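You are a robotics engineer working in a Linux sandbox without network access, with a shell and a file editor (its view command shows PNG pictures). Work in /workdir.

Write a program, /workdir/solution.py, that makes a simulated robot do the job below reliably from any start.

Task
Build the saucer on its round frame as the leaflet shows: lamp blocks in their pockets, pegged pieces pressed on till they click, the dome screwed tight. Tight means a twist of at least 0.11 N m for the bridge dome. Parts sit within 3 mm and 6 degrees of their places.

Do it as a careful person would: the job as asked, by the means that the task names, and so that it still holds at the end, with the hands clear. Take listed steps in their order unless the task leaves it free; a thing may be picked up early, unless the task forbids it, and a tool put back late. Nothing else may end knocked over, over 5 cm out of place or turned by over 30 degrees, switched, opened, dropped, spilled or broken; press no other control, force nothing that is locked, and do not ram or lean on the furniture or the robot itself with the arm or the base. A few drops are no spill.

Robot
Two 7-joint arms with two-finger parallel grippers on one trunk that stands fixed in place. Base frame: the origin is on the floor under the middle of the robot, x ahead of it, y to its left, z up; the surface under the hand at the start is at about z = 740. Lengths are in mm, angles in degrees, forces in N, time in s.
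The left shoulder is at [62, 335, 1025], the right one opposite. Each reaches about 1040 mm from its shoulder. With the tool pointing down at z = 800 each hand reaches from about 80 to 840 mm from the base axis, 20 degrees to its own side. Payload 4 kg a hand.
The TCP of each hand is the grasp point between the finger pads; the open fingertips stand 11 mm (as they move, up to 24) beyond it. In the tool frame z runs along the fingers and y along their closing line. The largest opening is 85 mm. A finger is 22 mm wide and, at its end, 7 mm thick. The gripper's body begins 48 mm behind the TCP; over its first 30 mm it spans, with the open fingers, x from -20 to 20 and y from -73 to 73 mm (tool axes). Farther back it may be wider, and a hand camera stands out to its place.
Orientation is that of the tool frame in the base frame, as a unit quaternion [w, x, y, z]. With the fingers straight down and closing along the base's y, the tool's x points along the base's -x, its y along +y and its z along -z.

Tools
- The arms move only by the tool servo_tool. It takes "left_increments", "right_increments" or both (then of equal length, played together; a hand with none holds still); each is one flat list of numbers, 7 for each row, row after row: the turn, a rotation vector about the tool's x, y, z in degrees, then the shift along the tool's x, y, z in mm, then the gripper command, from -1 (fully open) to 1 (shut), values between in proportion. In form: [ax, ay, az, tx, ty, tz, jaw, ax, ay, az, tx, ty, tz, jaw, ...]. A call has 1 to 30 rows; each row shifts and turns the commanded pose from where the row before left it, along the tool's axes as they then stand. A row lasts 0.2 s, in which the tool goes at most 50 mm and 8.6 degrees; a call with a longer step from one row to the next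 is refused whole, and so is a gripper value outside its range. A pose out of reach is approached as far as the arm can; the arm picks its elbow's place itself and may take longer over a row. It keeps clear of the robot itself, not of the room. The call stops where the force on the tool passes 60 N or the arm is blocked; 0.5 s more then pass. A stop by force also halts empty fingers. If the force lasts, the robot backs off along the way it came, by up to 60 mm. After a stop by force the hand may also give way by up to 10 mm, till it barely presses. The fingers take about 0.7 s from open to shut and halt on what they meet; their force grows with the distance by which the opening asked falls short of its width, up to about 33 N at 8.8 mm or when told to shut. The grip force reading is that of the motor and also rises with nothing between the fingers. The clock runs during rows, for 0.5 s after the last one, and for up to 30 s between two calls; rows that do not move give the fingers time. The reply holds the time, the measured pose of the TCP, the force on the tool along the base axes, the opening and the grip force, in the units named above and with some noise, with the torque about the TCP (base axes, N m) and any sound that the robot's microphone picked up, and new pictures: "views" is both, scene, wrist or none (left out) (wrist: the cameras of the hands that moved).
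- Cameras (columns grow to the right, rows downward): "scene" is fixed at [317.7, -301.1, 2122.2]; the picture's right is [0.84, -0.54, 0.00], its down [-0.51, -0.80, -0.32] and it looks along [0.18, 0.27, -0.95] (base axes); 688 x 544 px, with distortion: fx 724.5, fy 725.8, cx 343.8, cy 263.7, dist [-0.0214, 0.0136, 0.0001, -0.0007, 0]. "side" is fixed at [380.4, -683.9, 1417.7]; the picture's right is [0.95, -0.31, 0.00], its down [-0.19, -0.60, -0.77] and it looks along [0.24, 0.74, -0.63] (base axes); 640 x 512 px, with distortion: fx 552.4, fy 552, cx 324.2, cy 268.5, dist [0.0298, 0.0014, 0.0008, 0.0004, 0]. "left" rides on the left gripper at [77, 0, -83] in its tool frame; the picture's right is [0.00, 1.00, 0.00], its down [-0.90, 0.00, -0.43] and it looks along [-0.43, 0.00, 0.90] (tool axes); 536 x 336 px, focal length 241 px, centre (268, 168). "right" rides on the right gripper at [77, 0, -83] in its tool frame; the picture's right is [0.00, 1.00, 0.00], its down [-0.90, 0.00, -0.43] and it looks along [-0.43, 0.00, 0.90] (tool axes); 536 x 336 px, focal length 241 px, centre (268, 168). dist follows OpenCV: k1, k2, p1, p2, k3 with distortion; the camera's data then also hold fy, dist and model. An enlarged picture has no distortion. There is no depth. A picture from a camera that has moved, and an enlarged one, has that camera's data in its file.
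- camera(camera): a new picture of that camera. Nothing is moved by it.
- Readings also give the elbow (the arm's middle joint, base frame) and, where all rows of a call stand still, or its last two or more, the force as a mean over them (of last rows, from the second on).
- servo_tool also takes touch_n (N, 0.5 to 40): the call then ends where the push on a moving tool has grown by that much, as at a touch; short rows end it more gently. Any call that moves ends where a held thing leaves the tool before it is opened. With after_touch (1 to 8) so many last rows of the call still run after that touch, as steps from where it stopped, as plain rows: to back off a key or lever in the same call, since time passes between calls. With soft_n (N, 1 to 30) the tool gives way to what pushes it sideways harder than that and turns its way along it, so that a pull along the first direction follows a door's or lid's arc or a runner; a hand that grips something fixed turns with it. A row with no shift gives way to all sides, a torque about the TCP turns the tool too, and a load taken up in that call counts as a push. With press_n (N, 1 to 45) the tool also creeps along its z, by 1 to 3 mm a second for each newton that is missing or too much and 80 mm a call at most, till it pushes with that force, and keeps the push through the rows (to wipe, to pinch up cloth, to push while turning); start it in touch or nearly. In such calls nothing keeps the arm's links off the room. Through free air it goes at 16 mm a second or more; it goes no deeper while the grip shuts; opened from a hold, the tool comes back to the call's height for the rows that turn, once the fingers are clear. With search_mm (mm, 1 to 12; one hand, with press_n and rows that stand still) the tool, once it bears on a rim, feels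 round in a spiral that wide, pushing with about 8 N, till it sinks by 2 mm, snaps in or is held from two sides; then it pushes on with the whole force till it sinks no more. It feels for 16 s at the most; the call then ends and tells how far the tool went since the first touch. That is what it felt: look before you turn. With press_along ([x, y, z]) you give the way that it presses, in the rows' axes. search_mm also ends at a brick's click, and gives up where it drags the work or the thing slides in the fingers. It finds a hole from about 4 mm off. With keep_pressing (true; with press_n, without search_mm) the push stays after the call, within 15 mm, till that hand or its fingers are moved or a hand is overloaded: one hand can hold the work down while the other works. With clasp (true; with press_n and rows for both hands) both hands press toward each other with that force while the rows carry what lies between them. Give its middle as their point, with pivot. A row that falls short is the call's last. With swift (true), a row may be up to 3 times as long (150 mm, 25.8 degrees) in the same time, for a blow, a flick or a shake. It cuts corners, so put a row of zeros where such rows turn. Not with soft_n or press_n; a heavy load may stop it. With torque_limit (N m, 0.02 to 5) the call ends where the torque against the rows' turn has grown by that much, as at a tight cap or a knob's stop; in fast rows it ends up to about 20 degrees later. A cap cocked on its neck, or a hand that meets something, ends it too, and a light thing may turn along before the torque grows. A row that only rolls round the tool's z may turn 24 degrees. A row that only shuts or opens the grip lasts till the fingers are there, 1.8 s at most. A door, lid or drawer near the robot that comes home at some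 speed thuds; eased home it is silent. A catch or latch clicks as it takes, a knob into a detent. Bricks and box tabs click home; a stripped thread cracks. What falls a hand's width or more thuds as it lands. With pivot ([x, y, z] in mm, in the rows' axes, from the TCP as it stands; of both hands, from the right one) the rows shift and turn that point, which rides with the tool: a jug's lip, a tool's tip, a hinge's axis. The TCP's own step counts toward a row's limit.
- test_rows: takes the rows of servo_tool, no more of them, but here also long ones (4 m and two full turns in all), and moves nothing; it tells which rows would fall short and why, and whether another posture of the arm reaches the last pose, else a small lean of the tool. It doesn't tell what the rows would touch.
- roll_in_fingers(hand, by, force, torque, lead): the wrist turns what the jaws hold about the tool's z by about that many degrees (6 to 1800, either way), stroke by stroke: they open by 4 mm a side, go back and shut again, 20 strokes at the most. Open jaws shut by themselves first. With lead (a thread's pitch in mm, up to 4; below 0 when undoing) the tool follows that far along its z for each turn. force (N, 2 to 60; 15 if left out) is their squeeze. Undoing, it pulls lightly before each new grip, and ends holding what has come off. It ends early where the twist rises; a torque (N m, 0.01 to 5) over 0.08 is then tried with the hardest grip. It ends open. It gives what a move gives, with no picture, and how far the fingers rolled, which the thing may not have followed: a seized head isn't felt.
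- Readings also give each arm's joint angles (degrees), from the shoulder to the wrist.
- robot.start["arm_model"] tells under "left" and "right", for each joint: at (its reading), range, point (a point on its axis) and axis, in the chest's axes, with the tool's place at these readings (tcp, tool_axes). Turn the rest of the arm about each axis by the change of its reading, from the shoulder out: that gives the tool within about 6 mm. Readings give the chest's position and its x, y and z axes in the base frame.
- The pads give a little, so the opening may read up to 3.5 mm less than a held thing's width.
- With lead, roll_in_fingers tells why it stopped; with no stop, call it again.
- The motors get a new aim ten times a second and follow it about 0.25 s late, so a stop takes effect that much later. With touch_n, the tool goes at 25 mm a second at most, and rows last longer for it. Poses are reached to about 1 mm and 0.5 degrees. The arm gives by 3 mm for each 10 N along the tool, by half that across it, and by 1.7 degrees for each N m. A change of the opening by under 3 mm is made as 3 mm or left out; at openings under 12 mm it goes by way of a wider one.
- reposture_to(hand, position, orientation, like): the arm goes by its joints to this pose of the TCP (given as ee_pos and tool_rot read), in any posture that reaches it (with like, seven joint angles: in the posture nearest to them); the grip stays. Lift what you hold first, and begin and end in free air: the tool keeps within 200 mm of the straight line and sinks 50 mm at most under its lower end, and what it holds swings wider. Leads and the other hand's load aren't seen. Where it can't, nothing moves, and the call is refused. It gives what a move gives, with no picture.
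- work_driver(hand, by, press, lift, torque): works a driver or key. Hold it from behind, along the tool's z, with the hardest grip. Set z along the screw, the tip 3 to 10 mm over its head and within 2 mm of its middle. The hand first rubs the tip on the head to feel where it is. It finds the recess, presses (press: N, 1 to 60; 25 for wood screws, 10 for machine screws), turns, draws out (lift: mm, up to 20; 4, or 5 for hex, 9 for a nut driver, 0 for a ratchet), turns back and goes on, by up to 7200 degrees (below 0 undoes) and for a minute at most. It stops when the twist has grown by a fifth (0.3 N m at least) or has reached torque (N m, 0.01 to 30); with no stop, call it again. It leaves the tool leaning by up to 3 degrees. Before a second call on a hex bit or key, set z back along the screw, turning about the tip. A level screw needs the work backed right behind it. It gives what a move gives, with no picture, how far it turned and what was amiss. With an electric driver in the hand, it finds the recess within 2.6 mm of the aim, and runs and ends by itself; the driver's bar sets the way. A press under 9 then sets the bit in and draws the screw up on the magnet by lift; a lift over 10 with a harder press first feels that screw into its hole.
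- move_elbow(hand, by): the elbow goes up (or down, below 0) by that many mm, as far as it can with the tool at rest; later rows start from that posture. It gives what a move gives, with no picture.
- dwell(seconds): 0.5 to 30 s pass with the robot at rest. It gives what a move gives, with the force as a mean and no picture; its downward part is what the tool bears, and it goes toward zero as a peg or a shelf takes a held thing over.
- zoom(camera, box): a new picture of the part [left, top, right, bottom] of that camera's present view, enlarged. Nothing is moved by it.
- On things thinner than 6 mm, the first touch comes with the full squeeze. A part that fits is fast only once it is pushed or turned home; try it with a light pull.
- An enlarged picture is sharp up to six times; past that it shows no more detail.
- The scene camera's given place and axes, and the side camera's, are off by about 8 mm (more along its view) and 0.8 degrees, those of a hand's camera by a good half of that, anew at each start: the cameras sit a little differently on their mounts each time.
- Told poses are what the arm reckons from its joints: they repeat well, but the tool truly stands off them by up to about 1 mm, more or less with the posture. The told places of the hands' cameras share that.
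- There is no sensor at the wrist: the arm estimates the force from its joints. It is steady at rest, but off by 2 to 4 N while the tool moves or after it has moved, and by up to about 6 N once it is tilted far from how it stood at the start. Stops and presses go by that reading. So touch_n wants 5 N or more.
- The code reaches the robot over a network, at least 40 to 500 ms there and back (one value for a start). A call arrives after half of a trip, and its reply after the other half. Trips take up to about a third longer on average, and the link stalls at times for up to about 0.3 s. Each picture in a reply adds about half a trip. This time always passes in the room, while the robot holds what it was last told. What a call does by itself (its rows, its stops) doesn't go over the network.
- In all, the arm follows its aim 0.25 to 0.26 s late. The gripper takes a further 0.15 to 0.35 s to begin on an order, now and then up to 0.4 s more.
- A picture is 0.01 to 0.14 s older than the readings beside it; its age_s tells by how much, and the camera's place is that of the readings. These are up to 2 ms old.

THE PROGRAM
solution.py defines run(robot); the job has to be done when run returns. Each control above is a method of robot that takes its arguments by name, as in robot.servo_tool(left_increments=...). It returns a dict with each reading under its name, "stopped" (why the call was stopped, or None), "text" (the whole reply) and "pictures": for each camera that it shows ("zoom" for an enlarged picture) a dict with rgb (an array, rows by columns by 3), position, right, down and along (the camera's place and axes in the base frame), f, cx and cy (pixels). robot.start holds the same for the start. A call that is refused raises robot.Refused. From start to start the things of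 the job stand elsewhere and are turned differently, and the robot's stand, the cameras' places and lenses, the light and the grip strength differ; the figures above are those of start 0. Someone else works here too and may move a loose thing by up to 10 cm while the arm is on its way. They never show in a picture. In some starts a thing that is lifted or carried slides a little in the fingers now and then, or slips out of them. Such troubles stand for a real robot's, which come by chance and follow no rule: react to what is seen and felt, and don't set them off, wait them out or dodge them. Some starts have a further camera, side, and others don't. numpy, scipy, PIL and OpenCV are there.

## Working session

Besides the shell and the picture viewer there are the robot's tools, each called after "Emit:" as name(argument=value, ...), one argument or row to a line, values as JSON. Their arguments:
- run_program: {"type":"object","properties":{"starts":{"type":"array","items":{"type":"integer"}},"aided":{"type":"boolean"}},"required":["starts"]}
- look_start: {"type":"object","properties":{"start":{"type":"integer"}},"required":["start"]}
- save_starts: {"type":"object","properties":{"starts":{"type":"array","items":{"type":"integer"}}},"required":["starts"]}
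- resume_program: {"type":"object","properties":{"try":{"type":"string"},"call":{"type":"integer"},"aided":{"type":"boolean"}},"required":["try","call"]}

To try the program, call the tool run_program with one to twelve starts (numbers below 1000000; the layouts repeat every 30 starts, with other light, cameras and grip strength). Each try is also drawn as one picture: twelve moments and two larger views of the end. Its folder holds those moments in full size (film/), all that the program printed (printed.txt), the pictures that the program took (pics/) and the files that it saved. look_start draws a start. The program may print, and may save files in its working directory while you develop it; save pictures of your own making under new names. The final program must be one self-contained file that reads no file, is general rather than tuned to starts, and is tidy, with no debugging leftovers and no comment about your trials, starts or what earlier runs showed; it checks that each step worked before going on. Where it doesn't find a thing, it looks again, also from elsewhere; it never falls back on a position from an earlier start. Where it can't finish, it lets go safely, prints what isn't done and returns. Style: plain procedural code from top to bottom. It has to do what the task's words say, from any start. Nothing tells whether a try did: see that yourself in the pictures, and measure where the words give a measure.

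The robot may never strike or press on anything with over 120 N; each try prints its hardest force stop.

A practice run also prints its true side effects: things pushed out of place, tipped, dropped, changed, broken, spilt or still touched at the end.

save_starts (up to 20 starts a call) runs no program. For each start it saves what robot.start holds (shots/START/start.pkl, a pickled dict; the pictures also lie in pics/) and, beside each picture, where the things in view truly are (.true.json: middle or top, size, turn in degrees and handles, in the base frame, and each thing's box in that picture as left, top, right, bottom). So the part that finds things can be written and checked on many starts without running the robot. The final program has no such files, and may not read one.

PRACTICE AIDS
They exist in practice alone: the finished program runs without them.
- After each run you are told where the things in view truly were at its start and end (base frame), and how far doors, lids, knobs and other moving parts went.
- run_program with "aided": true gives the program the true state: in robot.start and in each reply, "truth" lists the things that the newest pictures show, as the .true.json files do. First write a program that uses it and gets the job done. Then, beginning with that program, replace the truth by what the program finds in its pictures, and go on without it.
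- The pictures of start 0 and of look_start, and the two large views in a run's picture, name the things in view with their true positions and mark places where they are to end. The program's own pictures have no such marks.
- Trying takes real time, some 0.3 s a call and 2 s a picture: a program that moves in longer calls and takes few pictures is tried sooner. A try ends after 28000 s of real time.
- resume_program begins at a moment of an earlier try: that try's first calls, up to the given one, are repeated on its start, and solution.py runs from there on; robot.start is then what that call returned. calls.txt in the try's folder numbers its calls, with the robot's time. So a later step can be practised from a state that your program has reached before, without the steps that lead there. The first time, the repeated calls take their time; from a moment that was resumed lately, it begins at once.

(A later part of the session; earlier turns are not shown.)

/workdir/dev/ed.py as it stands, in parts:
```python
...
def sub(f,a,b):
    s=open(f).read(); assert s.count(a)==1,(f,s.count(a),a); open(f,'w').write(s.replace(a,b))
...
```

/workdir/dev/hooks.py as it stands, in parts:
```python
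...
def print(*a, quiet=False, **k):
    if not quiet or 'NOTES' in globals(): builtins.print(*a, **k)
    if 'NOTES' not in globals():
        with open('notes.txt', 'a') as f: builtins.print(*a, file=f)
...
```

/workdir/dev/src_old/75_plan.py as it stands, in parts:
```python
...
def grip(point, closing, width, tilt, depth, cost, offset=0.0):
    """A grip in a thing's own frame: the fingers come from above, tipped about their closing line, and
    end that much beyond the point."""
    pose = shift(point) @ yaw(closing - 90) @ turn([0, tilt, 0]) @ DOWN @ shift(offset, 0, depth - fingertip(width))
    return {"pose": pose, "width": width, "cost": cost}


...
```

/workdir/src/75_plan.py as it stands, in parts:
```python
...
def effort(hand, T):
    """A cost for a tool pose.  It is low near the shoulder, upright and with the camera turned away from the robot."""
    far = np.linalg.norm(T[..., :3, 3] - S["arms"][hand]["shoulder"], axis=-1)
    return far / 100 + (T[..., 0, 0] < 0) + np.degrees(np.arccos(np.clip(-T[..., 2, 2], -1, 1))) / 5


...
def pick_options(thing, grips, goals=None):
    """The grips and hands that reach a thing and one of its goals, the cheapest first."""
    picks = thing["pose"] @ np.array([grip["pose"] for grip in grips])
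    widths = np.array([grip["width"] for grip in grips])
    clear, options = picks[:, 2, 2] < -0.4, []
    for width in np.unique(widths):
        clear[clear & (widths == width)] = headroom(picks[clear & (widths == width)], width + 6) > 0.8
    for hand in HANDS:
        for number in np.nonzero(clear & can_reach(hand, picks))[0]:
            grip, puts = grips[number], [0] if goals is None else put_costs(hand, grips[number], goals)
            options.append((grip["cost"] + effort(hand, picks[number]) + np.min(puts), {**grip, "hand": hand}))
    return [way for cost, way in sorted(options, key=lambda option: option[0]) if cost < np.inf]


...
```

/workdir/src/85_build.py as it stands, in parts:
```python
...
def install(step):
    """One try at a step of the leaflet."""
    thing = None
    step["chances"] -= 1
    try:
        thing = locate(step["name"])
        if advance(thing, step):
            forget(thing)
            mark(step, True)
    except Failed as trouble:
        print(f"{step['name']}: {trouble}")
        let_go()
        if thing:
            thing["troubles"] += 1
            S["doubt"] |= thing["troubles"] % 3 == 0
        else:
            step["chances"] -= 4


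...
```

```bash
cd /workdir && sed -n 378,425p runs/026_start190/notes.txt | cut -c1-220; sed -n 245,275p runs/026_start190/notes.txt | cut -c1-220
```

```text
    frame 0.81 [-0.31, 0.03, 0.08] 0.21
    room 1.81 True 0.27
    align 0.44 10.0 0.3
    touch True [-0.21, -0.06, 6.3] [-1.1, 1.6, 2.0] [] 1115.5
    press 20 ['the left tool went since the first touch: [0.5, 0.0, -5.3]', 'heard: snap'] [-0.7, 1.3, 1.4] 45.9 1119.0
    end [0.39, -0.06, 0.5]
    frame 0.81 [0.39, -0.16, -0.15] 0.16
    placed 0.93 1
    sits 0.45 0.72 0.88
12 green panel t 1124.5 cpu 134
    inspect green panel left 0.9 [0.9, 0.9, 0.4, 0.39] [486.4, 413.4, 757.54] 0.7
    sits 398.71 -7.22 153.86
    pregrasp left 0.0 61.8 0.23 0.97 [0.01, 0.28, -0.02]
    down None [0.58, -0.41, -0.81] [0.8, 1.9, 0.5]
    gap 45.9 45.8 [0.7, 1.7, 0.3]
    held 45.9 0.89 [-0.4, 0.12, 0.34] [0.02, -0.24, 0.07]
    !! stopped servo_tool stopped in row 8 (left hand): the held thing left the tool; the commanded pose is now the measured one
green panel: the arm was stopped on its way
it slipped out of the fingers
    inspect green panel left 0.15 [] [483.93, 412.2, 758.3] 0.84
    found frame 0.86 [519.82, 62.68, 751.18] 0.13 0.52
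    found green panel 0.92 [478.56, 319.78, 758.43] 2.1
    found teal hull 0.86 [490.79, -152.51, 763.41] 0.74
    found purple hull 0.97 [662.78, -240.05, 759.97] 11.57
    found white hull 0.92 [390.68, -153.11, 762.48] 1.26
    found tower 0.94 [498.07, -373.39, 773.77] 17.04
    found dome 0.75 [688.27, -117.66, 747.03] 0.45
    found beacon 0.8 [700.92, 11.91, 747.79] 0.88
    found wedge 0.91 [383.32, -282.23, 773.53] 2.1
    inspect green panel left 0.86 [0.86, 0.86, 0.41, 0.37] [478.47, 319.67, 757.16] 0.62
    sits 303.27 -6.93 114.52
    pregrasp left 0.0 61.8 0.11 0.96 [0.38, 0.41, 0.19]
    down None [0.79, 0.36, 0.52] [-0.6, 2.1, 0.1]
    gap 45.9 45.8 [-0.2, 1.7, 0.6]
    held 45.9 0.93 [-0.38, 0.09, 0.19] [-0.02, -0.32, 0.21]
    held 45.9 0.9 [-0.0, -0.03, 0.01] [0.03, 0.04, 0.01]
    frame 0.83 [0.14, -1.02, 0.73] 0.12
    room 2.16 True 0.28
    align 2.28 22.56 0.32
    held 45.9 0.91 [0.03, 0.03, 0.01] [0.02, 0.01, -0.02]
    frame 0.83 [0.11, -0.13, -0.18] 0.07
    room 2.16 True 0.27
    align 0.29 9.97 0.36
    touch True [-0.08, -0.44, 6.06] [-1.2, 1.3, 3.3] [] 1228.7
    press 20 ['the left tool went since the first touch: [0.2, -0.1, -5.2]', 'heard: snap'] [-0.7, 0.2, 2.0] 45.9 1232.2
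    end [0.22, -0.54, 0.46]
    frame 0.87 [-0.17, -0.11, 0.01] 0.04
    placed 0.97 1
    end [0.03, -0.39, -0.57]
    frame 0.83 [-0.09, 0.06, -0.07] 0.06
    placed 0.86 1
    sits 0.16 0.03 0.46
7 yellow panel t 815.1 cpu 100
    inspect yellow panel left 0.92 [0.92, 0.92, 0.47, 0.39] [366.59, 399.95, 757.99] 0.85
    mat 0.8 [-0.08, 0.18, 0.04]
    sits 284.05 -6.0 90.06
    pregrasp left 0.0 61.8 0.47 0.23 [-0.06, 0.23, 0.01]
yellow panel: it is no longer where it was
    inspect yellow panel left 0.45 [0.45, 0.43] [368.73, 422.97, 755.24] 2.42
    found frame 0.84 [519.8, 62.66, 750.1] 0.07 0.63
    found yellow panel 0.94 [385.17, 422.8, 757.85] 1.2
    found blue panel 0.95 [627.41, 399.84, 755.94] 1.53
    found red panel 0.94 [486.08, 273.42, 759.33] 1.11
    found orange panel 0.91 [583.49, 273.76, 759.27] 0.52
    found green panel 0.93 [486.0, 413.27, 757.99] 1.1
    found teal hull 0.87 [490.71, -152.84, 763.05] 0.52
    found purple hull 0.96 [662.64, -240.25, 759.49] 11.79
    found black panel 0.98 [388.33, 273.3, 759.4] 1.9
    found white hull 0.96 [390.47, -153.14, 764.26] 2.14
    found tower 0.95 [498.05, -373.25, 773.36] 17.37
    found dome 0.75 [688.85, -117.43, 747.97] 10.18
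    found beacon 0.81 [700.8, 12.01, 747.77] 1.1
    found wedge 0.91 [383.14, -282.06, 773.72] 1.88
    inspect yellow panel left 0.88 [0.88, 0.88, 0.41, 0.4] [385.75, 422.85, 758.14] 0.57
    sits 295.44 -5.79 90.29
    pregrasp left 0.0 61.8 0.32 0.96 [-0.46, -0.63, -0.36]
    down None [1.27, 0.61, 2.12] [-0.9, 1.9, 0.1]
    gap 45.9 45.8 [-1.2, 2.1, 0.3]
    held 45.9 0.88 [-0.38, -0.23, 0.61] [-0.24, 0.03, -0.43]
```

View /workdir/runs/026_start190/film.png

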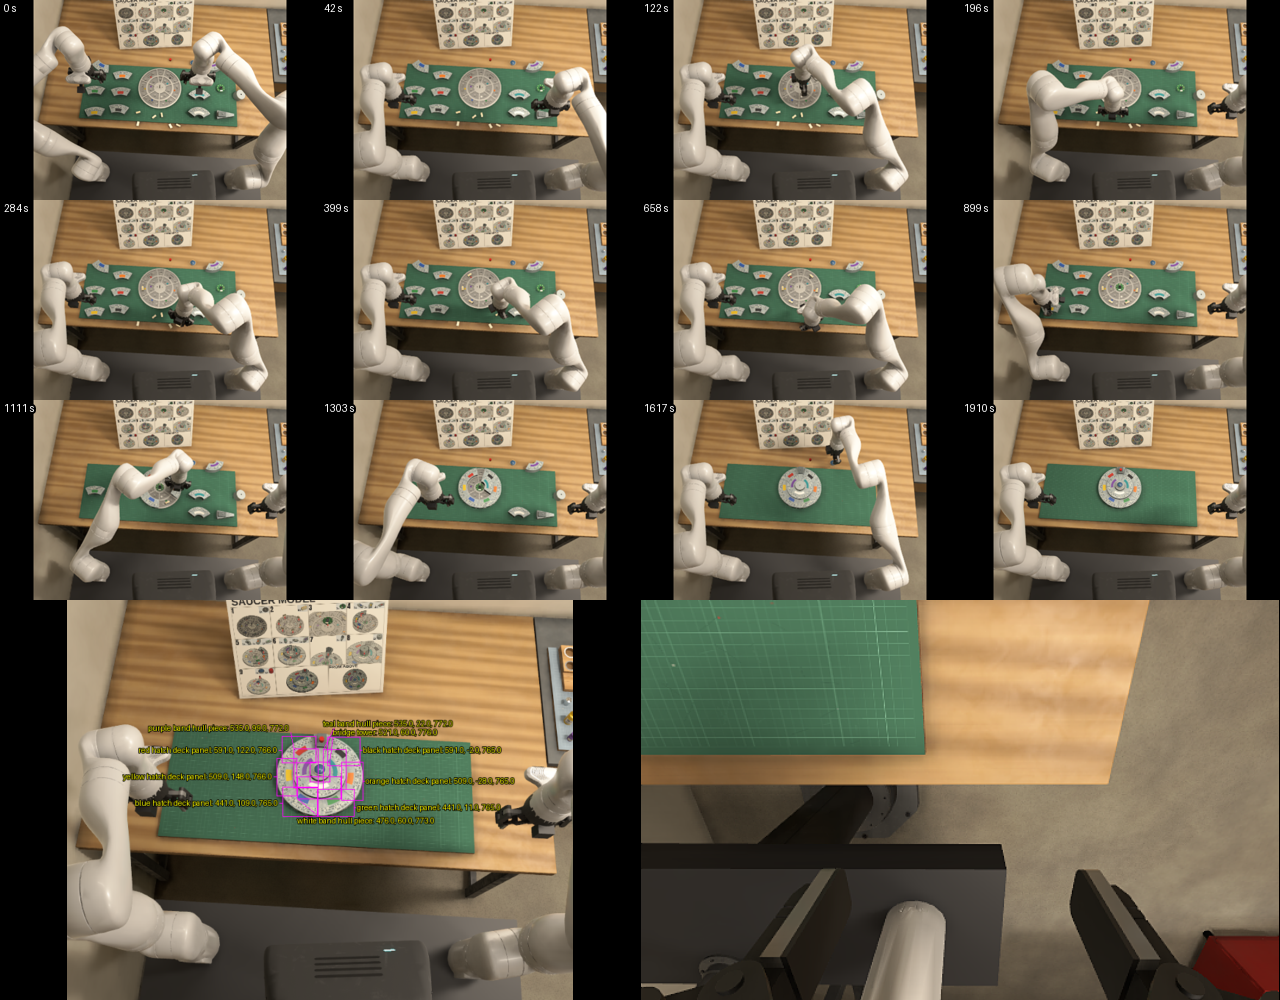

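```bash
cd /workdir && for r in runs/01[5-9]* runs/02*; do f=$r/notes.txt; [ -f $f ] || continue; n=$(grep -cE "left the tool|slipped" $f); if [ $n -gt 0 ]; then echo "== $r: $(tail -1 $f | cut -c1-80)"; grep -nE -A1 "left the tool|: it slipped" $f | grep -vE "^--|!!" | cut -c1-120; fi; done; ls runs | wc -l
```

```text
== runs/022_start14: The saucer is built.
449:    lowered stopped in row 5 (left hand): the held thing left the tool; the commanded pose is now the measured one [
450-    inspect orange panel left 0.88 [0.88, 0.4] [512.55, 184.69, 757.73] 0.59
== runs/024_start4: Not done: lamp, lamp, lamp, lamp, lamp, lamp, board, yellow panel, blue panel, r
42-tower: the arm was stopped on its way
== runs/026_start190: The saucer is built.
395-green panel: the arm was stopped on its way
96
```

```bash
cd /workdir && sed -n 36,52p runs/024_start4/notes.txt | cut -c1-160; python3 - <<'EOF'
exec(open('dev/ed.py').read())
sub('src/75_plan.py', '''            options.append((grip["cost"] + effort(hand, picks[number]) + np.min(puts), {**grip, "hand": hand}))''',
'''            cost = grip["cost"] + effort(hand, picks[number]) + min(puts, default=np.inf)
            options.append((cost, {**grip, "hand": hand}))''')
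sub('src/75_plan.py', 'min(puts, default=np.inf)', 'np.min(puts, initial=np.inf)')
sub('src/75_plan.py', 'puts = grips[number], [0] if', 'puts = grips[number], [0.0] if')
sub('src/85_build.py', '''    except Failed as trouble:
        print(f"{step['name']}: {trouble}")''', '''    except (Failed, np.linalg.LinAlgError) as trouble:
        print(f"{step['name']}: {trouble}")''')
EOF
./mk.sh
```

```text
    sits 412.12 -6.58 0.07
    pregrasp right 0 70 0.0 0.86 [0.05, -0.55, -0.43]
    down None [-0.27, 1.81, -1.4] [-1.3, 0.7, -1.4]
    gap 53.9 54 [-1.4, 0.9, -1.3]
    held 53.9 0.82 [0.0, -0.22, 0.42] [0.33, -0.11, 0.02]
    !! stopped servo_tool stopped in row 23 (right hand): the held thing left the tool; the commanded pose is now the measured one
tower: the arm was stopped on its way
it slipped out of the fingers
    inspect tower right 0.1 [] [659.9, -398.69, 776.27] 3.05
    frame 0.76 [620.31, 11.04, 751.09] 0.01
    found yellow panel 0.94 [488.96, 362.51, 757.51] 1.34
    found blue panel 0.96 [684.34, 362.49, 757.81] 0.93
    found red panel 0.94 [586.3, 222.58, 758.92] 0.51
    found orange panel 0.82 [735.55, 183.75, 756.68] 1.29
    found green panel 0.95 [586.64, 362.39, 758.02] 0.92
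    found teal hull 0.91 [591.62, -203.07, 764.22] 0.33
    found purple hull 0.94 [713.6, -210.53, 764.05] 1.1
2337 solution.py
```

Emit:
run_program(
  starts=[302,334,366,398,432,464,497,529,561,592,623,655],
)

```text
start 302: the program ran to its end; ended at 1868 s after 835 calls; force stops 0; side effects: none; picture: runs/027_start302/film.png
truly, at the start (base frame, mm): window lamp block middle [397.0, 69.0, 756.0], turned -179.0 degrees; window lamp block middle [369.0, -33.0, 746.0], turned -88.0 degrees; window lamp block middle [361.0, -159.0, 752.0], turned 18.0 degrees; window lamp block middle [367.0, -216.0, 744.0], turned -76.0 degrees; window lamp block middle [382.0, -105.0, 756.0], turned 43.0 degrees; window lamp block middle [360.0, 111.0, 752.0], turned -137.0 degrees; bridge tower middle [445.0, -381.0, 764.0], turned 99.0 degrees; red hatch deck panel middle [538.0, 274.0, 757.0], turned -126.0 degrees; yellow hatch deck panel middle [435.0, 413.0, 757.0], turned 178.0 degrees; blue hatch deck panel middle [703.0, 459.0, 756.0], turned -97.0 degrees; green hatch deck panel middle [553.0, 431.0, 757.0], turned 104.0 degrees; orange hatch deck panel middle [631.0, 270.0, 757.0], turned 8.0 degrees; black hatch deck panel middle [440.0, 270.0, 757.0], turned -53.0 degrees; purple band hull piece middle [669.0, -169.0, 764.0], turned -103.0 degrees; white band hull piece middle [439.0, -155.0, 764.0], turned 87.0 degrees; teal band hull piece middle [537.0, -155.0, 764.0], turned -22.0 degrees
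truly, at the end (base frame, mm): window lamp block middle [487.0, 104.0, 759.0], turned -118.0 degrees; window lamp block middle [560.0, -34.0, 759.0], turned -6.0 degrees; window lamp block middle [643.0, -1.0, 759.0], turned 50.0 degrees; window lamp block middle [487.0, 16.0, 759.0], turned 118.0 degrees; window lamp block middle [560.0, 155.0, 760.0], turned 6.0 degrees; window lamp block middle [642.0, 121.0, 759.0], turned -50.0 degrees; bridge tower middle [571.0, 61.0, 776.0], turned -171.0 degrees; red hatch deck panel middle [641.0, 122.0, 766.0], turned -90.0 degrees; yellow hatch deck panel middle [559.0, 148.0, 765.0], turned -90.0 degrees; blue hatch deck panel middle [491.0, 108.0, 765.0], turned -90.0 degrees; green hatch deck panel middle [492.0, 11.0, 766.0], turned -90.0 degrees; orange hatch deck panel middle [560.0, -28.0, 765.0], turned -90.0 degrees; black hatch deck panel middle [641.0, -2.0, 765.0], turned -90.0 degrees; purple band hull piece middle [585.0, 99.0, 772.0], turned -90.0 degrees; white band hull piece middle [527.0, 60.0, 772.0], turned -90.0 degrees; teal band hull piece middle [586.0, 22.0, 772.0], turned -90.0 degrees
lamp: it is no longer where it was
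lamp: it is no longer where it was
lamp: it does not lie right in the fingers
lamp: the fingers missed it
lamp: it is no longer where it was
lamp: it is no longer where it was
lamp: it is no longer where it was
lamp: the fingers missed it
The saucer is built.

start 334: the program ran to its end; ended at 1638 s after 630 calls; force stops 0; side effects: none; picture: runs/027_start334/film.png
truly, at the start (base frame, mm): window lamp block middle [455.0, 89.0, 756.0], turned -89.0 degrees; window lamp block middle [419.0, -57.0, 744.0], turned 104.0 degrees; window lamp block middle [456.0, 31.0, 756.0], turned 0.0 degrees; window lamp block middle [457.0, -101.0, 756.0], turned -89.0 degrees; window lamp block middle [508.0, -221.0, 756.0], turned 47.0 degrees; window lamp block middle [488.0, -161.0, 756.0], turned 55.0 degrees; bridge tower middle [657.0, -400.0, 768.0], turned -127.0 degrees; red hatch deck panel middle [588.0, 224.0, 757.0], turned -126.0 degrees; yellow hatch deck panel middle [485.0, 363.0, 757.0], turned 178.0 degrees; blue hatch deck panel middle [684.0, 356.0, 757.0], turned 115.0 degrees; green hatch deck panel middle [586.0, 368.0, 757.0], turned 64.0 degrees; orange hatch deck panel middle [734.0, 187.0, 757.0], turned -94.0 degrees; black hatch deck panel middle [490.0, 220.0, 757.0], turned -53.0 degrees; purple band hull piece middle [710.0, -215.0, 764.0], turned -101.0 degrees; white band hull piece middle [416.0, -208.0, 761.0], turned -82.0 degrees; teal band hull piece middle [587.0, -205.0, 764.0], turned -22.0 degrees
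truly, at the end (base frame, mm): window lamp block middle [611.0, 104.0, 759.0], turned 6.0 degrees; window lamp block middle [538.0, -35.0, 759.0], turned -62.0 degrees; window lamp block middle [611.0, -84.0, 759.0], turned -6.0 degrees; window lamp block middle [693.0, -50.0, 759.0], turned 50.0 degrees; window lamp block middle [538.0, 55.0, 759.0], turned 62.0 degrees; window lamp block middle [693.0, 71.0, 759.0], turned -50.0 degrees; bridge tower middle [621.0, 10.0, 776.0], turned -127.0 degrees; red hatch deck panel middle [691.0, 72.0, 765.0], turned -90.0 degrees; yellow hatch deck panel middle [610.0, 98.0, 766.0], turned -90.0 degrees; blue hatch deck panel middle [542.0, 59.0, 765.0], turned -90.0 degrees; green hatch deck panel middle [542.0, -39.0, 765.0], turned -90.0 degrees; orange hatch deck panel middle [610.0, -78.0, 765.0], turned -90.0 degrees; black hatch deck panel middle [692.0, -52.0, 766.0], turned -90.0 degrees; purple band hull piece middle [636.0, 48.0, 772.0], turned -90.0 degrees; white band hull piece middle [577.0, 10.0, 772.0], turned -90.0 degrees; teal band hull piece middle [636.0, -28.0, 772.0], turned -90.0 degrees
The saucer is built.

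start 366: the program ran to its end; ended at 1187 s after 544 calls; force stops 0; side effects: none; picture: runs/027_start366/film.png
truly, at the start (base frame, mm): window lamp block middle [351.0, 181.0, 756.0], turned 31.0 degrees; window lamp block middle [366.0, 144.0, 756.0], turned -141.0 degrees; window lamp block middle [317.0, 82.0, 744.0], turned -82.0 degrees; window lamp block middle [356.0, 39.0, 756.0], turned 0.0 degrees; window lamp block middle [317.0, 0.0, 744.0], turned 120.0 degrees; window lamp block middle [367.0, 99.0, 756.0], turned 3.0 degrees; bridge tower middle [545.0, -290.0, 768.0], turned -90.0 degrees; red hatch deck panel middle [488.0, 274.0, 757.0], turned -126.0 degrees; yellow hatch deck panel middle [355.0, 465.0, 757.0], turned 146.0 degrees; blue hatch deck panel middle [664.0, 466.0, 753.0], turned -56.0 degrees; green hatch deck panel middle [486.0, 418.0, 757.0], turned 64.0 degrees; orange hatch deck panel middle [642.0, 262.0, 757.0], turned -106.0 degrees; black hatch deck panel middle [390.0, 270.0, 757.0], turned -53.0 degrees; purple band hull piece middle [653.0, -223.0, 763.0], turned 79.0 degrees; white band hull piece middle [389.0, -171.0, 764.0], turned 62.0 degrees; teal band hull piece middle [515.0, -146.0, 764.0], turned -43.0 degrees
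truly, at the end (base frame, mm): window lamp block middle [511.0, 153.0, 759.0], turned 6.0 degrees; window lamp block middle [592.0, 120.0, 759.0], turned 130.0 degrees; window lamp block middle [510.0, -34.0, 759.0], turned 174.0 degrees; window lamp block middle [592.0, 0.0, 759.0], turned 51.0 degrees; window lamp block middle [317.0, 0.0, 744.0], turned 120.0 degrees; window lamp block middle [437.0, 105.0, 759.0], turned 62.0 degrees; bridge tower middle [545.0, -290.0, 768.0], turned -90.0 degrees; red hatch deck panel middle [488.0, 274.0, 757.0], turned -126.0 degrees; yellow hatch deck panel middle [355.0, 465.0, 757.0], turned 146.0 degrees; blue hatch deck panel middle [664.0, 466.0, 753.0], turned -55.0 degrees; green hatch deck panel middle [486.0, 418.0, 757.0], turned 64.0 degrees; orange hatch deck panel middle [642.0, 262.0, 757.0], turned -106.0 degrees; black hatch deck panel middle [390.0, 270.0, 757.0], turned -53.0 degrees; purple band hull piece middle [653.0, -223.0, 763.0], turned 79.0 degrees; white band hull piece middle [407.0, -233.0, 764.0], turned 57.0 degrees; teal band hull piece middle [515.0, -146.0, 764.0], turned -43.0 degrees
lamp: no way to grip it was found
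lamp: no way to grip it was found
lamp: no way to grip it was found
lamp: no way to grip it was found
lamp: no way to grip it was found
lamp: no way to grip it was found
lamp: no way to grip it was found
lamp: no way to grip it was found
lamp: no way to grip it was found
lamp: no way to grip it was found
lamp: no way to grip it was found
lamp: no way to grip it was found
lamp: no way to grip it was found
lamp: no way to grip it was found
lamp: no way to grip it was found
lamp: no way to grip it was found
lamp: no way to grip it was found
Not done: lamp, board, yellow panel, blue panel, red panel, black panel, orange panel, green panel, teal hull, white hull, purple hull, wedge, tower, dome, beacon

start 398: the program ran to its end; ended at 1510 s after 675 calls; force stops 0; side effects: none; picture: runs/027_start398/film.png
truly, at the start (base frame, mm): window lamp block middle [419.0, 25.0, 744.0], turned 76.0 degrees; window lamp block middle [476.0, -28.0, 756.0], turned 98.0 degrees; window lamp block middle [478.0, 23.0, 756.0], turned 103.0 degrees; window lamp block middle [419.0, -88.0, 752.0], turned 1.0 degrees; window lamp block middle [456.0, -153.0, 756.0], turned 0.0 degrees; window lamp block middle [448.0, -61.0, 756.0], turned -172.0 degrees; bridge tower middle [634.0, -471.0, 768.0], turned 0.0 degrees; red hatch deck panel middle [588.0, 124.0, 757.0], turned -126.0 degrees; yellow hatch deck panel middle [455.0, 317.0, 757.0], turned -70.0 degrees; blue hatch deck panel middle [755.0, 323.0, 754.0], turned -161.0 degrees; green hatch deck panel middle [597.0, 262.0, 757.0], turned 178.0 degrees; orange hatch deck panel middle [681.0, 121.0, 757.0], turned 8.0 degrees; black hatch deck panel middle [433.0, 124.0, 757.0], turned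 -65.0 degrees; purple band hull piece middle [813.0, -449.0, 754.0], turned -131.0 degrees; white band hull piece middle [449.0, -297.0, 764.0], turned -137.0 degrees; teal band hull piece middle [587.0, -305.0, 764.0], turned -22.0 degrees
truly, at the end (base frame, mm): window lamp block middle [537.0, -134.0, 759.0], turned 118.0 degrees; window lamp block middle [693.0, -150.0, 759.0], turned -130.0 degrees; window lamp block middle [538.0, -45.0, 759.0], turned -118.0 degrees; window lamp block middle [611.0, -184.0, 759.0], turned -6.0 degrees; window lamp block middle [611.0, 4.0, 759.0], turned 6.0 degrees; window lamp block middle [693.0, -29.0, 759.0], turned 130.0 degrees; bridge tower middle [621.0, -89.0, 776.0], turned 0.0 degrees; red hatch deck panel middle [692.0, -28.0, 765.0], turned -90.0 degrees; yellow hatch deck panel middle [610.0, -1.0, 765.0], turned -90.0 degrees; blue hatch deck panel middle [542.0, -41.0, 765.0], turned -90.0 degrees; green hatch deck panel middle [542.0, -138.0, 765.0], turned -90.0 degrees; orange hatch deck panel middle [610.0, -178.0, 766.0], turned -90.0 degrees; black hatch deck panel middle [692.0, -151.0, 765.0], turned -90.0 degrees; purple band hull piece middle [636.0, -51.0, 772.0], turned -90.0 degrees; white band hull piece middle [577.0, -90.0, 772.0], turned -90.0 degrees; teal band hull piece middle [636.0, -128.0, 772.0], turned -90.0 degrees
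red panel: it does not lie right in the fingers
The saucer is built.

start 432: the program ran to its end; ended at 1281 s after 597 calls; force stops 0; side effects: none; picture: runs/027_start432/film.png
truly, at the start (base frame, mm): window lamp block middle [369.0, 16.0, 756.0], turned 129.0 degrees; window lamp block middle [332.0, -19.0, 756.0], turned -84.0 degrees; window lamp block middle [316.0, 48.0, 746.0], turned 55.0 degrees; window lamp block middle [363.0, -57.0, 756.0], turned 151.0 degrees; window lamp block middle [331.0, -226.0, 756.0], turned 63.0 degrees; window lamp block middle [394.0, -193.0, 756.0], turned 20.0 degrees; bridge tower middle [544.0, -302.0, 768.0], turned -123.0 degrees; red hatch deck panel middle [488.0, 274.0, 757.0], turned -126.0 degrees; yellow hatch deck panel middle [368.0, 470.0, 757.0], turned 2.0 degrees; blue hatch deck panel middle [594.0, 472.0, 757.0], turned -12.0 degrees; green hatch deck panel middle [456.0, 428.0, 757.0], turned -91.0 degrees; orange hatch deck panel middle [650.0, 336.0, 757.0], turned -140.0 degrees; black hatch deck panel middle [334.0, 313.0, 757.0], turned -115.0 degrees; purple band hull piece middle [587.0, -155.0, 764.0], turned -155.0 degrees; white band hull piece middle [348.0, -126.0, 764.0], turned -161.0 degrees; teal band hull piece middle [487.0, -155.0, 764.0], turned -22.0 degrees
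truly, at the end (base frame, mm): window lamp block middle [593.0, 0.0, 759.0], turned -130.0 degrees; window lamp block middle [592.0, 121.0, 759.0], turned -50.0 degrees; window lamp block middle [437.0, 104.0, 759.0], turned 63.0 degrees; window lamp block middle [510.0, 154.0, 759.0], turned -174.0 degrees; window lamp block middle [510.0, -34.0, 759.0], turned -6.0 degrees; window lamp block middle [437.0, 15.0, 759.0], turned -62.0 degrees; bridge tower middle [521.0, 60.0, 776.0], turned -123.0 degrees; red hatch deck panel middle [591.0, 122.0, 766.0], turned -90.0 degrees; yellow hatch deck panel middle [509.0, 148.0, 766.0], turned -90.0 degrees; blue hatch deck panel middle [441.0, 108.0, 765.0], turned -90.0 degrees; green hatch deck panel middle [441.0, 11.0, 765.0], turned -90.0 degrees; orange hatch deck panel middle [510.0, -28.0, 765.0], turned -90.0 degrees; black hatch deck panel middle [591.0, -2.0, 765.0], turned -90.0 degrees; purple band hull piece middle [535.0, 98.0, 772.0], turned -90.0 degrees; white band hull piece middle [477.0, 60.0, 772.0], turned -90.0 degrees; teal band hull piece middle [535.0, 21.0, 772.0], turned -90.0 degrees
lamp: it is no longer where it was
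The saucer is built.

start 464: the program ran to its end; ended at 1915 s after 753 calls; force stops 0; side effects: none; picture: runs/027_start464/film.png
truly, at the start (base frame, mm): window lamp block middle [491.0, 339.0, 756.0], turned 140.0 degrees; window lamp block middle [433.0, 331.0, 756.0], turned -168.0 degrees; window lamp block middle [469.0, 42.0, 756.0], turned 140.0 degrees; window lamp block middle [430.0, 57.0, 756.0], turned 63.0 degrees; window lamp block middle [411.0, -43.0, 744.0], turned -131.0 degrees; window lamp block middle [417.0, -14.0, 746.0], turned 67.0 degrees; bridge tower middle [630.0, -386.0, 768.0], turned 175.0 degrees; red hatch deck panel middle [588.0, 224.0, 757.0], turned -126.0 degrees; yellow hatch deck panel middle [456.0, 432.0, 757.0], turned -142.0 degrees; blue hatch deck panel middle [756.0, 360.0, 756.0], turned 40.0 degrees; green hatch deck panel middle [616.0, 406.0, 757.0], turned 163.0 degrees; orange hatch deck panel middle [778.0, 202.0, 748.0], turned -165.0 degrees; black hatch deck panel middle [439.0, 242.0, 757.0], turned -117.0 degrees; purple band hull piece middle [687.0, -205.0, 764.0], turned -155.0 degrees; white band hull piece middle [482.0, -189.0, 764.0], turned -98.0 degrees; teal band hull piece middle [587.0, -205.0, 764.0], turned -22.0 degrees
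truly, at the end (base frame, mm): window lamp block middle [610.0, 104.0, 759.0], turned -174.0 degrees; window lamp block middle [537.0, 54.0, 759.0], turned -118.0 degrees; window lamp block middle [693.0, 70.0, 759.0], turned 130.0 degrees; window lamp block middle [692.0, -51.0, 759.0], turned 50.0 degrees; window lamp block middle [538.0, -34.0, 759.0], turned -62.0 degrees; window lamp block middle [611.0, -84.0, 759.0], turned 174.0 degrees; bridge tower middle [621.0, 10.0, 776.0], turned 176.0 degrees; red hatch deck panel middle [691.0, 72.0, 765.0], turned -90.0 degrees; yellow hatch deck panel middle [610.0, 98.0, 765.0], turned -90.0 degrees; blue hatch deck panel middle [542.0, 59.0, 765.0], turned -90.0 degrees; green hatch deck panel middle [542.0, -39.0, 765.0], turned -90.0 degrees; orange hatch deck panel middle [610.0, -78.0, 765.0], turned -90.0 degrees; black hatch deck panel middle [691.0, -52.0, 765.0], turned -90.0 degrees; purple band hull piece middle [635.0, 48.0, 772.0], turned -90.0 degrees; white band hull piece middle [577.0, 10.0, 772.0], turned -90.0 degrees; teal band hull piece middle [635.0, -29.0, 772.0], turned -90.0 degrees
lamp: the fingers missed it
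orange panel: the fingers missed it
orange panel: it slipped out of the fingers
orange panel: the fingers missed it
orange panel: it slipped out of the fingers
The saucer is built.

start 497: the program ran to its end; ended at 1912 s after 749 calls; force stops 0; side effects: none; picture: runs/027_start497/film.png
truly, at the start (base frame, mm): window lamp block middle [279.0, 82.0, 756.0], turned 90.0 degrees; window lamp block middle [314.0, -102.0, 756.0], turned 89.0 degrees; window lamp block middle [330.0, -147.0, 756.0], turned -88.0 degrees; window lamp block middle [294.0, 45.0, 756.0], turned -55.0 degrees; window lamp block middle [285.0, -209.0, 756.0], turned 45.0 degrees; window lamp block middle [271.0, -271.0, 752.0], turned -158.0 degrees; bridge tower middle [495.0, -390.0, 768.0], turned -90.0 degrees; red hatch deck panel middle [438.0, 174.0, 757.0], turned -126.0 degrees; yellow hatch deck panel middle [328.0, 320.0, 757.0], turned -8.0 degrees; blue hatch deck panel middle [626.0, 301.0, 754.0], turned 0.0 degrees; green hatch deck panel middle [436.0, 318.0, 757.0], turned 64.0 degrees; orange hatch deck panel middle [571.0, 158.0, 757.0], turned 157.0 degrees; black hatch deck panel middle [340.0, 170.0, 757.0], turned -53.0 degrees; purple band hull piece middle [591.0, -282.0, 764.0], turned 156.0 degrees; white band hull piece middle [340.0, -255.0, 764.0], turned 87.0 degrees; teal band hull piece middle [471.0, -270.0, 764.0], turned -32.0 degrees
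truly, at the end (base frame, mm): window lamp block middle [457.0, -132.0, 759.0], turned 173.0 degrees; window lamp block middle [542.0, 20.0, 759.0], turned -51.0 degrees; window lamp block middle [539.0, -100.0, 759.0], turned 49.0 degrees; window lamp block middle [386.0, 7.0, 759.0], turned 61.0 degrees; window lamp block middle [461.0, 55.0, 759.0], turned 5.0 degrees; window lamp block middle [384.0, -81.0, 759.0], turned 117.0 degrees; bridge tower middle [469.0, -39.0, 776.0], turned -61.0 degrees; red hatch deck panel middle [541.0, 21.0, 765.0], turned -91.0 degrees; yellow hatch deck panel middle [460.0, 50.0, 765.0], turned -91.0 degrees; blue hatch deck panel middle [391.0, 11.0, 765.0], turned -91.0 degrees; green hatch deck panel middle [389.0, -86.0, 765.0], turned -91.0 degrees; orange hatch deck panel middle [456.0, -127.0, 765.0], turned -91.0 degrees; black hatch deck panel middle [538.0, -102.0, 766.0], turned -91.0 degrees; purple band hull piece middle [484.0, -1.0, 772.0], turned -91.0 degrees; white band hull piece middle [425.0, -38.0, 772.0], turned -91.0 degrees; teal band hull piece middle [483.0, -77.0, 772.0], turned -91.0 degrees
lamp: it is no longer where it was
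lamp: it is no longer where it was
lamp: it is no longer where it was
lamp: it does not lie right in the fingers
The saucer is built.

start 529: the program ran to its end; ended at 1243 s after 600 calls; force stops 0; side effects: none; picture: runs/027_start529/film.png
truly, at the start (base frame, mm): window lamp block middle [456.0, 165.0, 756.0], turned 0.0 degrees; window lamp block middle [435.0, 197.0, 756.0], turned -175.0 degrees; window lamp block middle [403.0, 1.0, 744.0], turned -65.0 degrees; window lamp block middle [470.0, -66.0, 756.0], turned 103.0 degrees; window lamp block middle [429.0, -195.0, 756.0], turned -176.0 degrees; window lamp block middle [458.0, 78.0, 756.0], turned 92.0 degrees; bridge tower middle [643.0, -350.0, 768.0], turned -174.0 degrees; red hatch deck panel middle [588.0, 274.0, 757.0], turned -126.0 degrees; yellow hatch deck panel middle [426.0, 463.0, 755.0], turned -169.0 degrees; blue hatch deck panel middle [723.0, 444.0, 757.0], turned 144.0 degrees; green hatch deck panel middle [553.0, 465.0, 757.0], turned 165.0 degrees; orange hatch deck panel middle [754.0, 268.0, 756.0], turned 100.0 degrees; black hatch deck panel middle [448.0, 292.0, 757.0], turned 148.0 degrees; purple band hull piece middle [687.0, -155.0, 764.0], turned -155.0 degrees; white band hull piece middle [490.0, -154.0, 764.0], turned 87.0 degrees; teal band hull piece middle [587.0, -155.0, 764.0], turned -22.0 degrees
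truly, at the end (base frame, mm): window lamp block middle [537.0, 104.0, 759.0], turned 62.0 degrees; window lamp block middle [693.0, 121.0, 759.0], turned 130.0 degrees; window lamp block middle [537.0, 16.0, 759.0], turned -62.0 degrees; window lamp block middle [693.0, 0.0, 759.0], turned -130.0 degrees; window lamp block middle [611.0, -34.0, 759.0], turned 174.0 degrees; window lamp block middle [611.0, 154.0, 759.0], turned -174.0 degrees; bridge tower middle [621.0, 60.0, 776.0], turned -174.0 degrees; red hatch deck panel middle [692.0, 122.0, 766.0], turned -90.0 degrees; yellow hatch deck panel middle [610.0, 149.0, 765.0], turned -90.0 degrees; blue hatch deck panel middle [542.0, 109.0, 765.0], turned -90.0 degrees; green hatch deck panel middle [542.0, 12.0, 765.0], turned -90.0 degrees; orange hatch deck panel middle [610.0, -28.0, 765.0], turned -90.0 degrees; black hatch deck panel middle [692.0, -1.0, 765.0], turned -90.0 degrees; purple band hull piece middle [636.0, 99.0, 772.0], turned -90.0 degrees; white band hull piece middle [577.0, 60.0, 773.0], turned -90.0 degrees; teal band hull piece middle [636.0, 22.0, 773.0], turned -90.0 degrees
The saucer is built.

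start 561: the program ran to its end; ended at 1444 s after 571 calls; force stops 0; side effects: none; picture: runs/027_start561/film.png
truly, at the start (base frame, mm): window lamp block middle [502.0, 420.0, 756.0], turned 19.0 degrees; window lamp block middle [330.0, 136.0, 756.0], turned -74.0 degrees; window lamp block middle [375.0, 118.0, 756.0], turned 15.0 degrees; window lamp block middle [332.0, -224.0, 756.0], turned 174.0 degrees; window lamp block middle [379.0, 218.0, 756.0], turned -100.0 degrees; window lamp block middle [337.0, 4.0, 756.0], turned -89.0 degrees; bridge tower middle [545.0, -240.0, 768.0], turned -90.0 degrees; red hatch deck panel middle [488.0, 324.0, 757.0], turned -126.0 degrees; yellow hatch deck panel middle [342.0, 516.0, 757.0], turned 140.0 degrees; blue hatch deck panel middle [633.0, 479.0, 757.0], turned 176.0 degrees; green hatch deck panel middle [506.0, 537.0, 756.0], turned -155.0 degrees; orange hatch deck panel middle [581.0, 320.0, 757.0], turned 8.0 degrees; black hatch deck panel middle [390.0, 320.0, 757.0], turned -53.0 degrees; purple band hull piece middle [638.0, -76.0, 764.0], turned -77.0 degrees; white band hull piece middle [379.0, -85.0, 764.0], turned -73.0 degrees; teal band hull piece middle [487.0, -105.0, 764.0], turned -22.0 degrees
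truly, at the end (base frame, mm): window lamp block middle [436.0, 154.0, 759.0], turned 62.0 degrees; window lamp block middle [511.0, 16.0, 759.0], turned -5.0 degrees; window lamp block middle [591.0, 171.0, 759.0], turned -50.0 degrees; window lamp block middle [592.0, 50.0, 759.0], turned -130.0 degrees; window lamp block middle [509.0, 203.0, 759.0], turned -174.0 degrees; window lamp block middle [437.0, 64.0, 759.0], turned -62.0 degrees; bridge tower middle [520.0, 109.0, 776.0], turned -90.0 degrees; red hatch deck panel middle [590.0, 172.0, 765.0], turned -90.0 degrees; yellow hatch deck panel middle [508.0, 198.0, 766.0], turned -90.0 degrees; blue hatch deck panel middle [440.0, 158.0, 765.0], turned -90.0 degrees; green hatch deck panel middle [441.0, 60.0, 765.0], turned -90.0 degrees; orange hatch deck panel middle [509.0, 21.0, 766.0], turned -90.0 degrees; black hatch deck panel middle [591.0, 48.0, 765.0], turned -90.0 degrees; purple band hull piece middle [534.0, 148.0, 772.0], turned -90.0 degrees; white band hull piece middle [476.0, 109.0, 772.0], turned -90.0 degrees; teal band hull piece middle [535.0, 71.0, 772.0], turned -90.0 degrees
The saucer is built.

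start 592: the program ran to its end; ended at 1646 s after 740 calls; force stops 0; side effects: none; picture: runs/027_start592/film.png
truly, at the start (base frame, mm): window lamp block middle [437.0, 66.0, 756.0], turned 31.0 degrees; window lamp block middle [456.0, 23.0, 756.0], turned 0.0 degrees; window lamp block middle [419.0, 7.0, 746.0], turned -105.0 degrees; window lamp block middle [463.0, -44.0, 756.0], turned 48.0 degrees; window lamp block middle [413.0, -229.0, 746.0], turned -128.0 degrees; window lamp block middle [413.0, -301.0, 744.0], turned 50.0 degrees; bridge tower middle [492.0, -431.0, 768.0], turned -166.0 degrees; red hatch deck panel middle [588.0, 174.0, 757.0], turned -126.0 degrees; yellow hatch deck panel middle [434.0, 379.0, 753.0], turned 129.0 degrees; blue hatch deck panel middle [772.0, 303.0, 754.0], turned 165.0 degrees; green hatch deck panel middle [568.0, 327.0, 757.0], turned -92.0 degrees; orange hatch deck panel middle [681.0, 171.0, 757.0], turned 8.0 degrees; black hatch deck panel middle [442.0, 189.0, 757.0], turned 130.0 degrees; purple band hull piece middle [811.0, -366.0, 754.0], turned -112.0 degrees; white band hull piece middle [490.0, -254.0, 764.0], turned 87.0 degrees; teal band hull piece middle [587.0, -255.0, 764.0], turned -22.0 degrees
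truly, at the end (base frame, mm): window lamp block middle [538.0, 5.0, 759.0], turned 62.0 degrees; window lamp block middle [693.0, 21.0, 759.0], turned -50.0 degrees; window lamp block middle [611.0, -134.0, 759.0], turned 174.0 degrees; window lamp block middle [693.0, -101.0, 759.0], turned 50.0 degrees; window lamp block middle [611.0, 54.0, 759.0], turned -174.0 degrees; window lamp block middle [538.0, -85.0, 759.0], turned -62.0 degrees; bridge tower middle [621.0, -40.0, 776.0], turned -166.0 degrees; red hatch deck panel middle [692.0, 22.0, 766.0], turned -90.0 degrees; yellow hatch deck panel middle [610.0, 48.0, 766.0], turned -90.0 degrees; blue hatch deck panel middle [542.0, 9.0, 766.0], turned -90.0 degrees; green hatch deck panel middle [542.0, -89.0, 765.0], turned -90.0 degrees; orange hatch deck panel middle [610.0, -128.0, 766.0], turned -90.0 degrees; black hatch deck panel middle [692.0, -102.0, 765.0], turned -90.0 degrees; purple band hull piece middle [636.0, -2.0, 772.0], turned -90.0 degrees; white band hull piece middle [577.0, -40.0, 772.0], turned -90.0 degrees; teal band hull piece middle [636.0, -78.0, 772.0], turned -90.0 degrees
blue panel: it is no longer where it was
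blue panel: the arm was stopped on its way
it slipped out of the fingers
white hull: it does not lie right in the fingers
white hull: it does not lie right in the fingers
The saucer is built.

start 623: the program ran to its end; ended at 1581 s after 756 calls; force stops 0; side effects: none; picture: runs/027_start623/film.png
truly, at the start (base frame, mm): window lamp block middle [351.0, 109.0, 744.0], turned 50.0 degrees; window lamp block middle [427.0, 177.0, 756.0], turned 50.0 degrees; window lamp block middle [364.0, 3.0, 744.0], turned -104.0 degrees; window lamp block middle [369.0, 348.0, 744.0], turned 88.0 degrees; window lamp block middle [367.0, -272.0, 751.0], turned -21.0 degrees; window lamp block middle [353.0, 63.0, 744.0], turned 59.0 degrees; bridge tower middle [571.0, -296.0, 768.0], turned 111.0 degrees; red hatch deck panel middle [538.0, 274.0, 757.0], turned -126.0 degrees; yellow hatch deck panel middle [407.0, 454.0, 757.0], turned 113.0 degrees; blue hatch deck panel middle [688.0, 466.0, 757.0], turned -113.0 degrees; green hatch deck panel middle [536.0, 418.0, 757.0], turned 64.0 degrees; orange hatch deck panel middle [675.0, 316.0, 757.0], turned -67.0 degrees; black hatch deck panel middle [385.0, 264.0, 757.0], turned -11.0 degrees; purple band hull piece middle [677.0, -245.0, 764.0], turned -84.0 degrees; white band hull piece middle [419.0, -171.0, 764.0], turned 72.0 degrees; teal band hull piece middle [537.0, -155.0, 764.0], turned -22.0 degrees
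truly, at the end (base frame, mm): window lamp block middle [642.0, -1.0, 759.0], turned -130.0 degrees; window lamp block middle [561.0, 154.0, 759.0], turned 6.0 degrees; window lamp block middle [560.0, -34.0, 759.0], turned -6.0 degrees; window lamp block middle [487.0, 16.0, 759.0], turned -62.0 degrees; window lamp block middle [487.0, 104.0, 759.0], turned -118.0 degrees; window lamp block middle [642.0, 121.0, 759.0], turned -50.0 degrees; bridge tower middle [571.0, 60.0, 776.0], turned -69.0 degrees; red hatch deck panel middle [641.0, 122.0, 766.0], turned -90.0 degrees; yellow hatch deck panel middle [559.0, 148.0, 766.0], turned -90.0 degrees; blue hatch deck panel middle [491.0, 109.0, 765.0], turned -90.0 degrees; green hatch deck panel middle [491.0, 12.0, 765.0], turned -90.0 degrees; orange hatch deck panel middle [560.0, -28.0, 765.0], turned -90.0 degrees; black hatch deck panel middle [641.0, -2.0, 765.0], turned -90.0 degrees; purple band hull piece middle [585.0, 98.0, 772.0], turned -90.0 degrees; white band hull piece middle [527.0, 60.0, 773.0], turned -90.0 degrees; teal band hull piece middle [585.0, 21.0, 772.0], turned -90.0 degrees
lamp: it does not sit right
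green panel: it is no longer where it was
The saucer is built.

start 655: the program ran to its end; ended at 1768 s after 705 calls; force stops 0; side effects: none; picture: runs/027_start655/film.png
truly, at the start (base frame, mm): window lamp block middle [361.0, 95.0, 744.0], turned -172.0 degrees; window lamp block middle [416.0, -82.0, 756.0], turned 122.0 degrees; window lamp block middle [369.0, -311.0, 744.0], turned 93.0 degrees; window lamp block middle [366.0, -236.0, 746.0], turned 57.0 degrees; window lamp block middle [370.0, -188.0, 752.0], turned 14.0 degrees; window lamp block middle [393.0, -118.0, 756.0], turned -15.0 degrees; bridge tower middle [582.0, -378.0, 768.0], turned -2.0 degrees; red hatch deck panel middle [538.0, 174.0, 757.0], turned -126.0 degrees; yellow hatch deck panel middle [393.0, 296.0, 757.0], turned -72.0 degrees; blue hatch deck panel middle [700.0, 302.0, 757.0], turned -165.0 degrees; green hatch deck panel middle [553.0, 339.0, 757.0], turned 31.0 degrees; orange hatch deck panel middle [707.0, 157.0, 756.0], turned 106.0 degrees; black hatch deck panel middle [440.0, 170.0, 757.0], turned -53.0 degrees; purple band hull piece middle [749.0, -416.0, 759.0], turned 113.0 degrees; white band hull piece middle [440.0, -254.0, 764.0], turned 87.0 degrees; teal band hull piece middle [537.0, -255.0, 764.0], turned -22.0 degrees
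truly, at the end (base frame, mm): window lamp block middle [560.0, -133.0, 759.0], turned 174.0 degrees; window lamp block middle [487.0, 5.0, 759.0], turned -118.0 degrees; window lamp block middle [487.0, -83.0, 759.0], turned -62.0 degrees; window lamp block middle [642.0, 21.0, 759.0], turned -50.0 degrees; window lamp block middle [643.0, -100.0, 759.0], turned -130.0 degrees; window lamp block middle [561.0, 54.0, 759.0], turned 6.0 degrees; bridge tower middle [570.0, -40.0, 776.0], turned -2.0 degrees; red hatch deck panel middle [641.0, 22.0, 766.0], turned -90.0 degrees; yellow hatch deck panel middle [560.0, 48.0, 766.0], turned -90.0 degrees; blue hatch deck panel middle [491.0, 9.0, 765.0], turned -90.0 degrees; green hatch deck panel middle [492.0, -88.0, 766.0], turned -90.0 degrees; orange hatch deck panel middle [560.0, -128.0, 766.0], turned -90.0 degrees; black hatch deck panel middle [641.0, -101.0, 765.0], turned -90.0 degrees; purple band hull piece middle [586.0, -1.0, 772.0], turned -90.0 degrees; white band hull piece middle [527.0, -40.0, 772.0], turned -90.0 degrees; teal band hull piece middle [586.0, -78.0, 772.0], turned -90.0 degrees
lamp: it is no longer where it was
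orange panel: the fingers missed it
The saucer is built.
```

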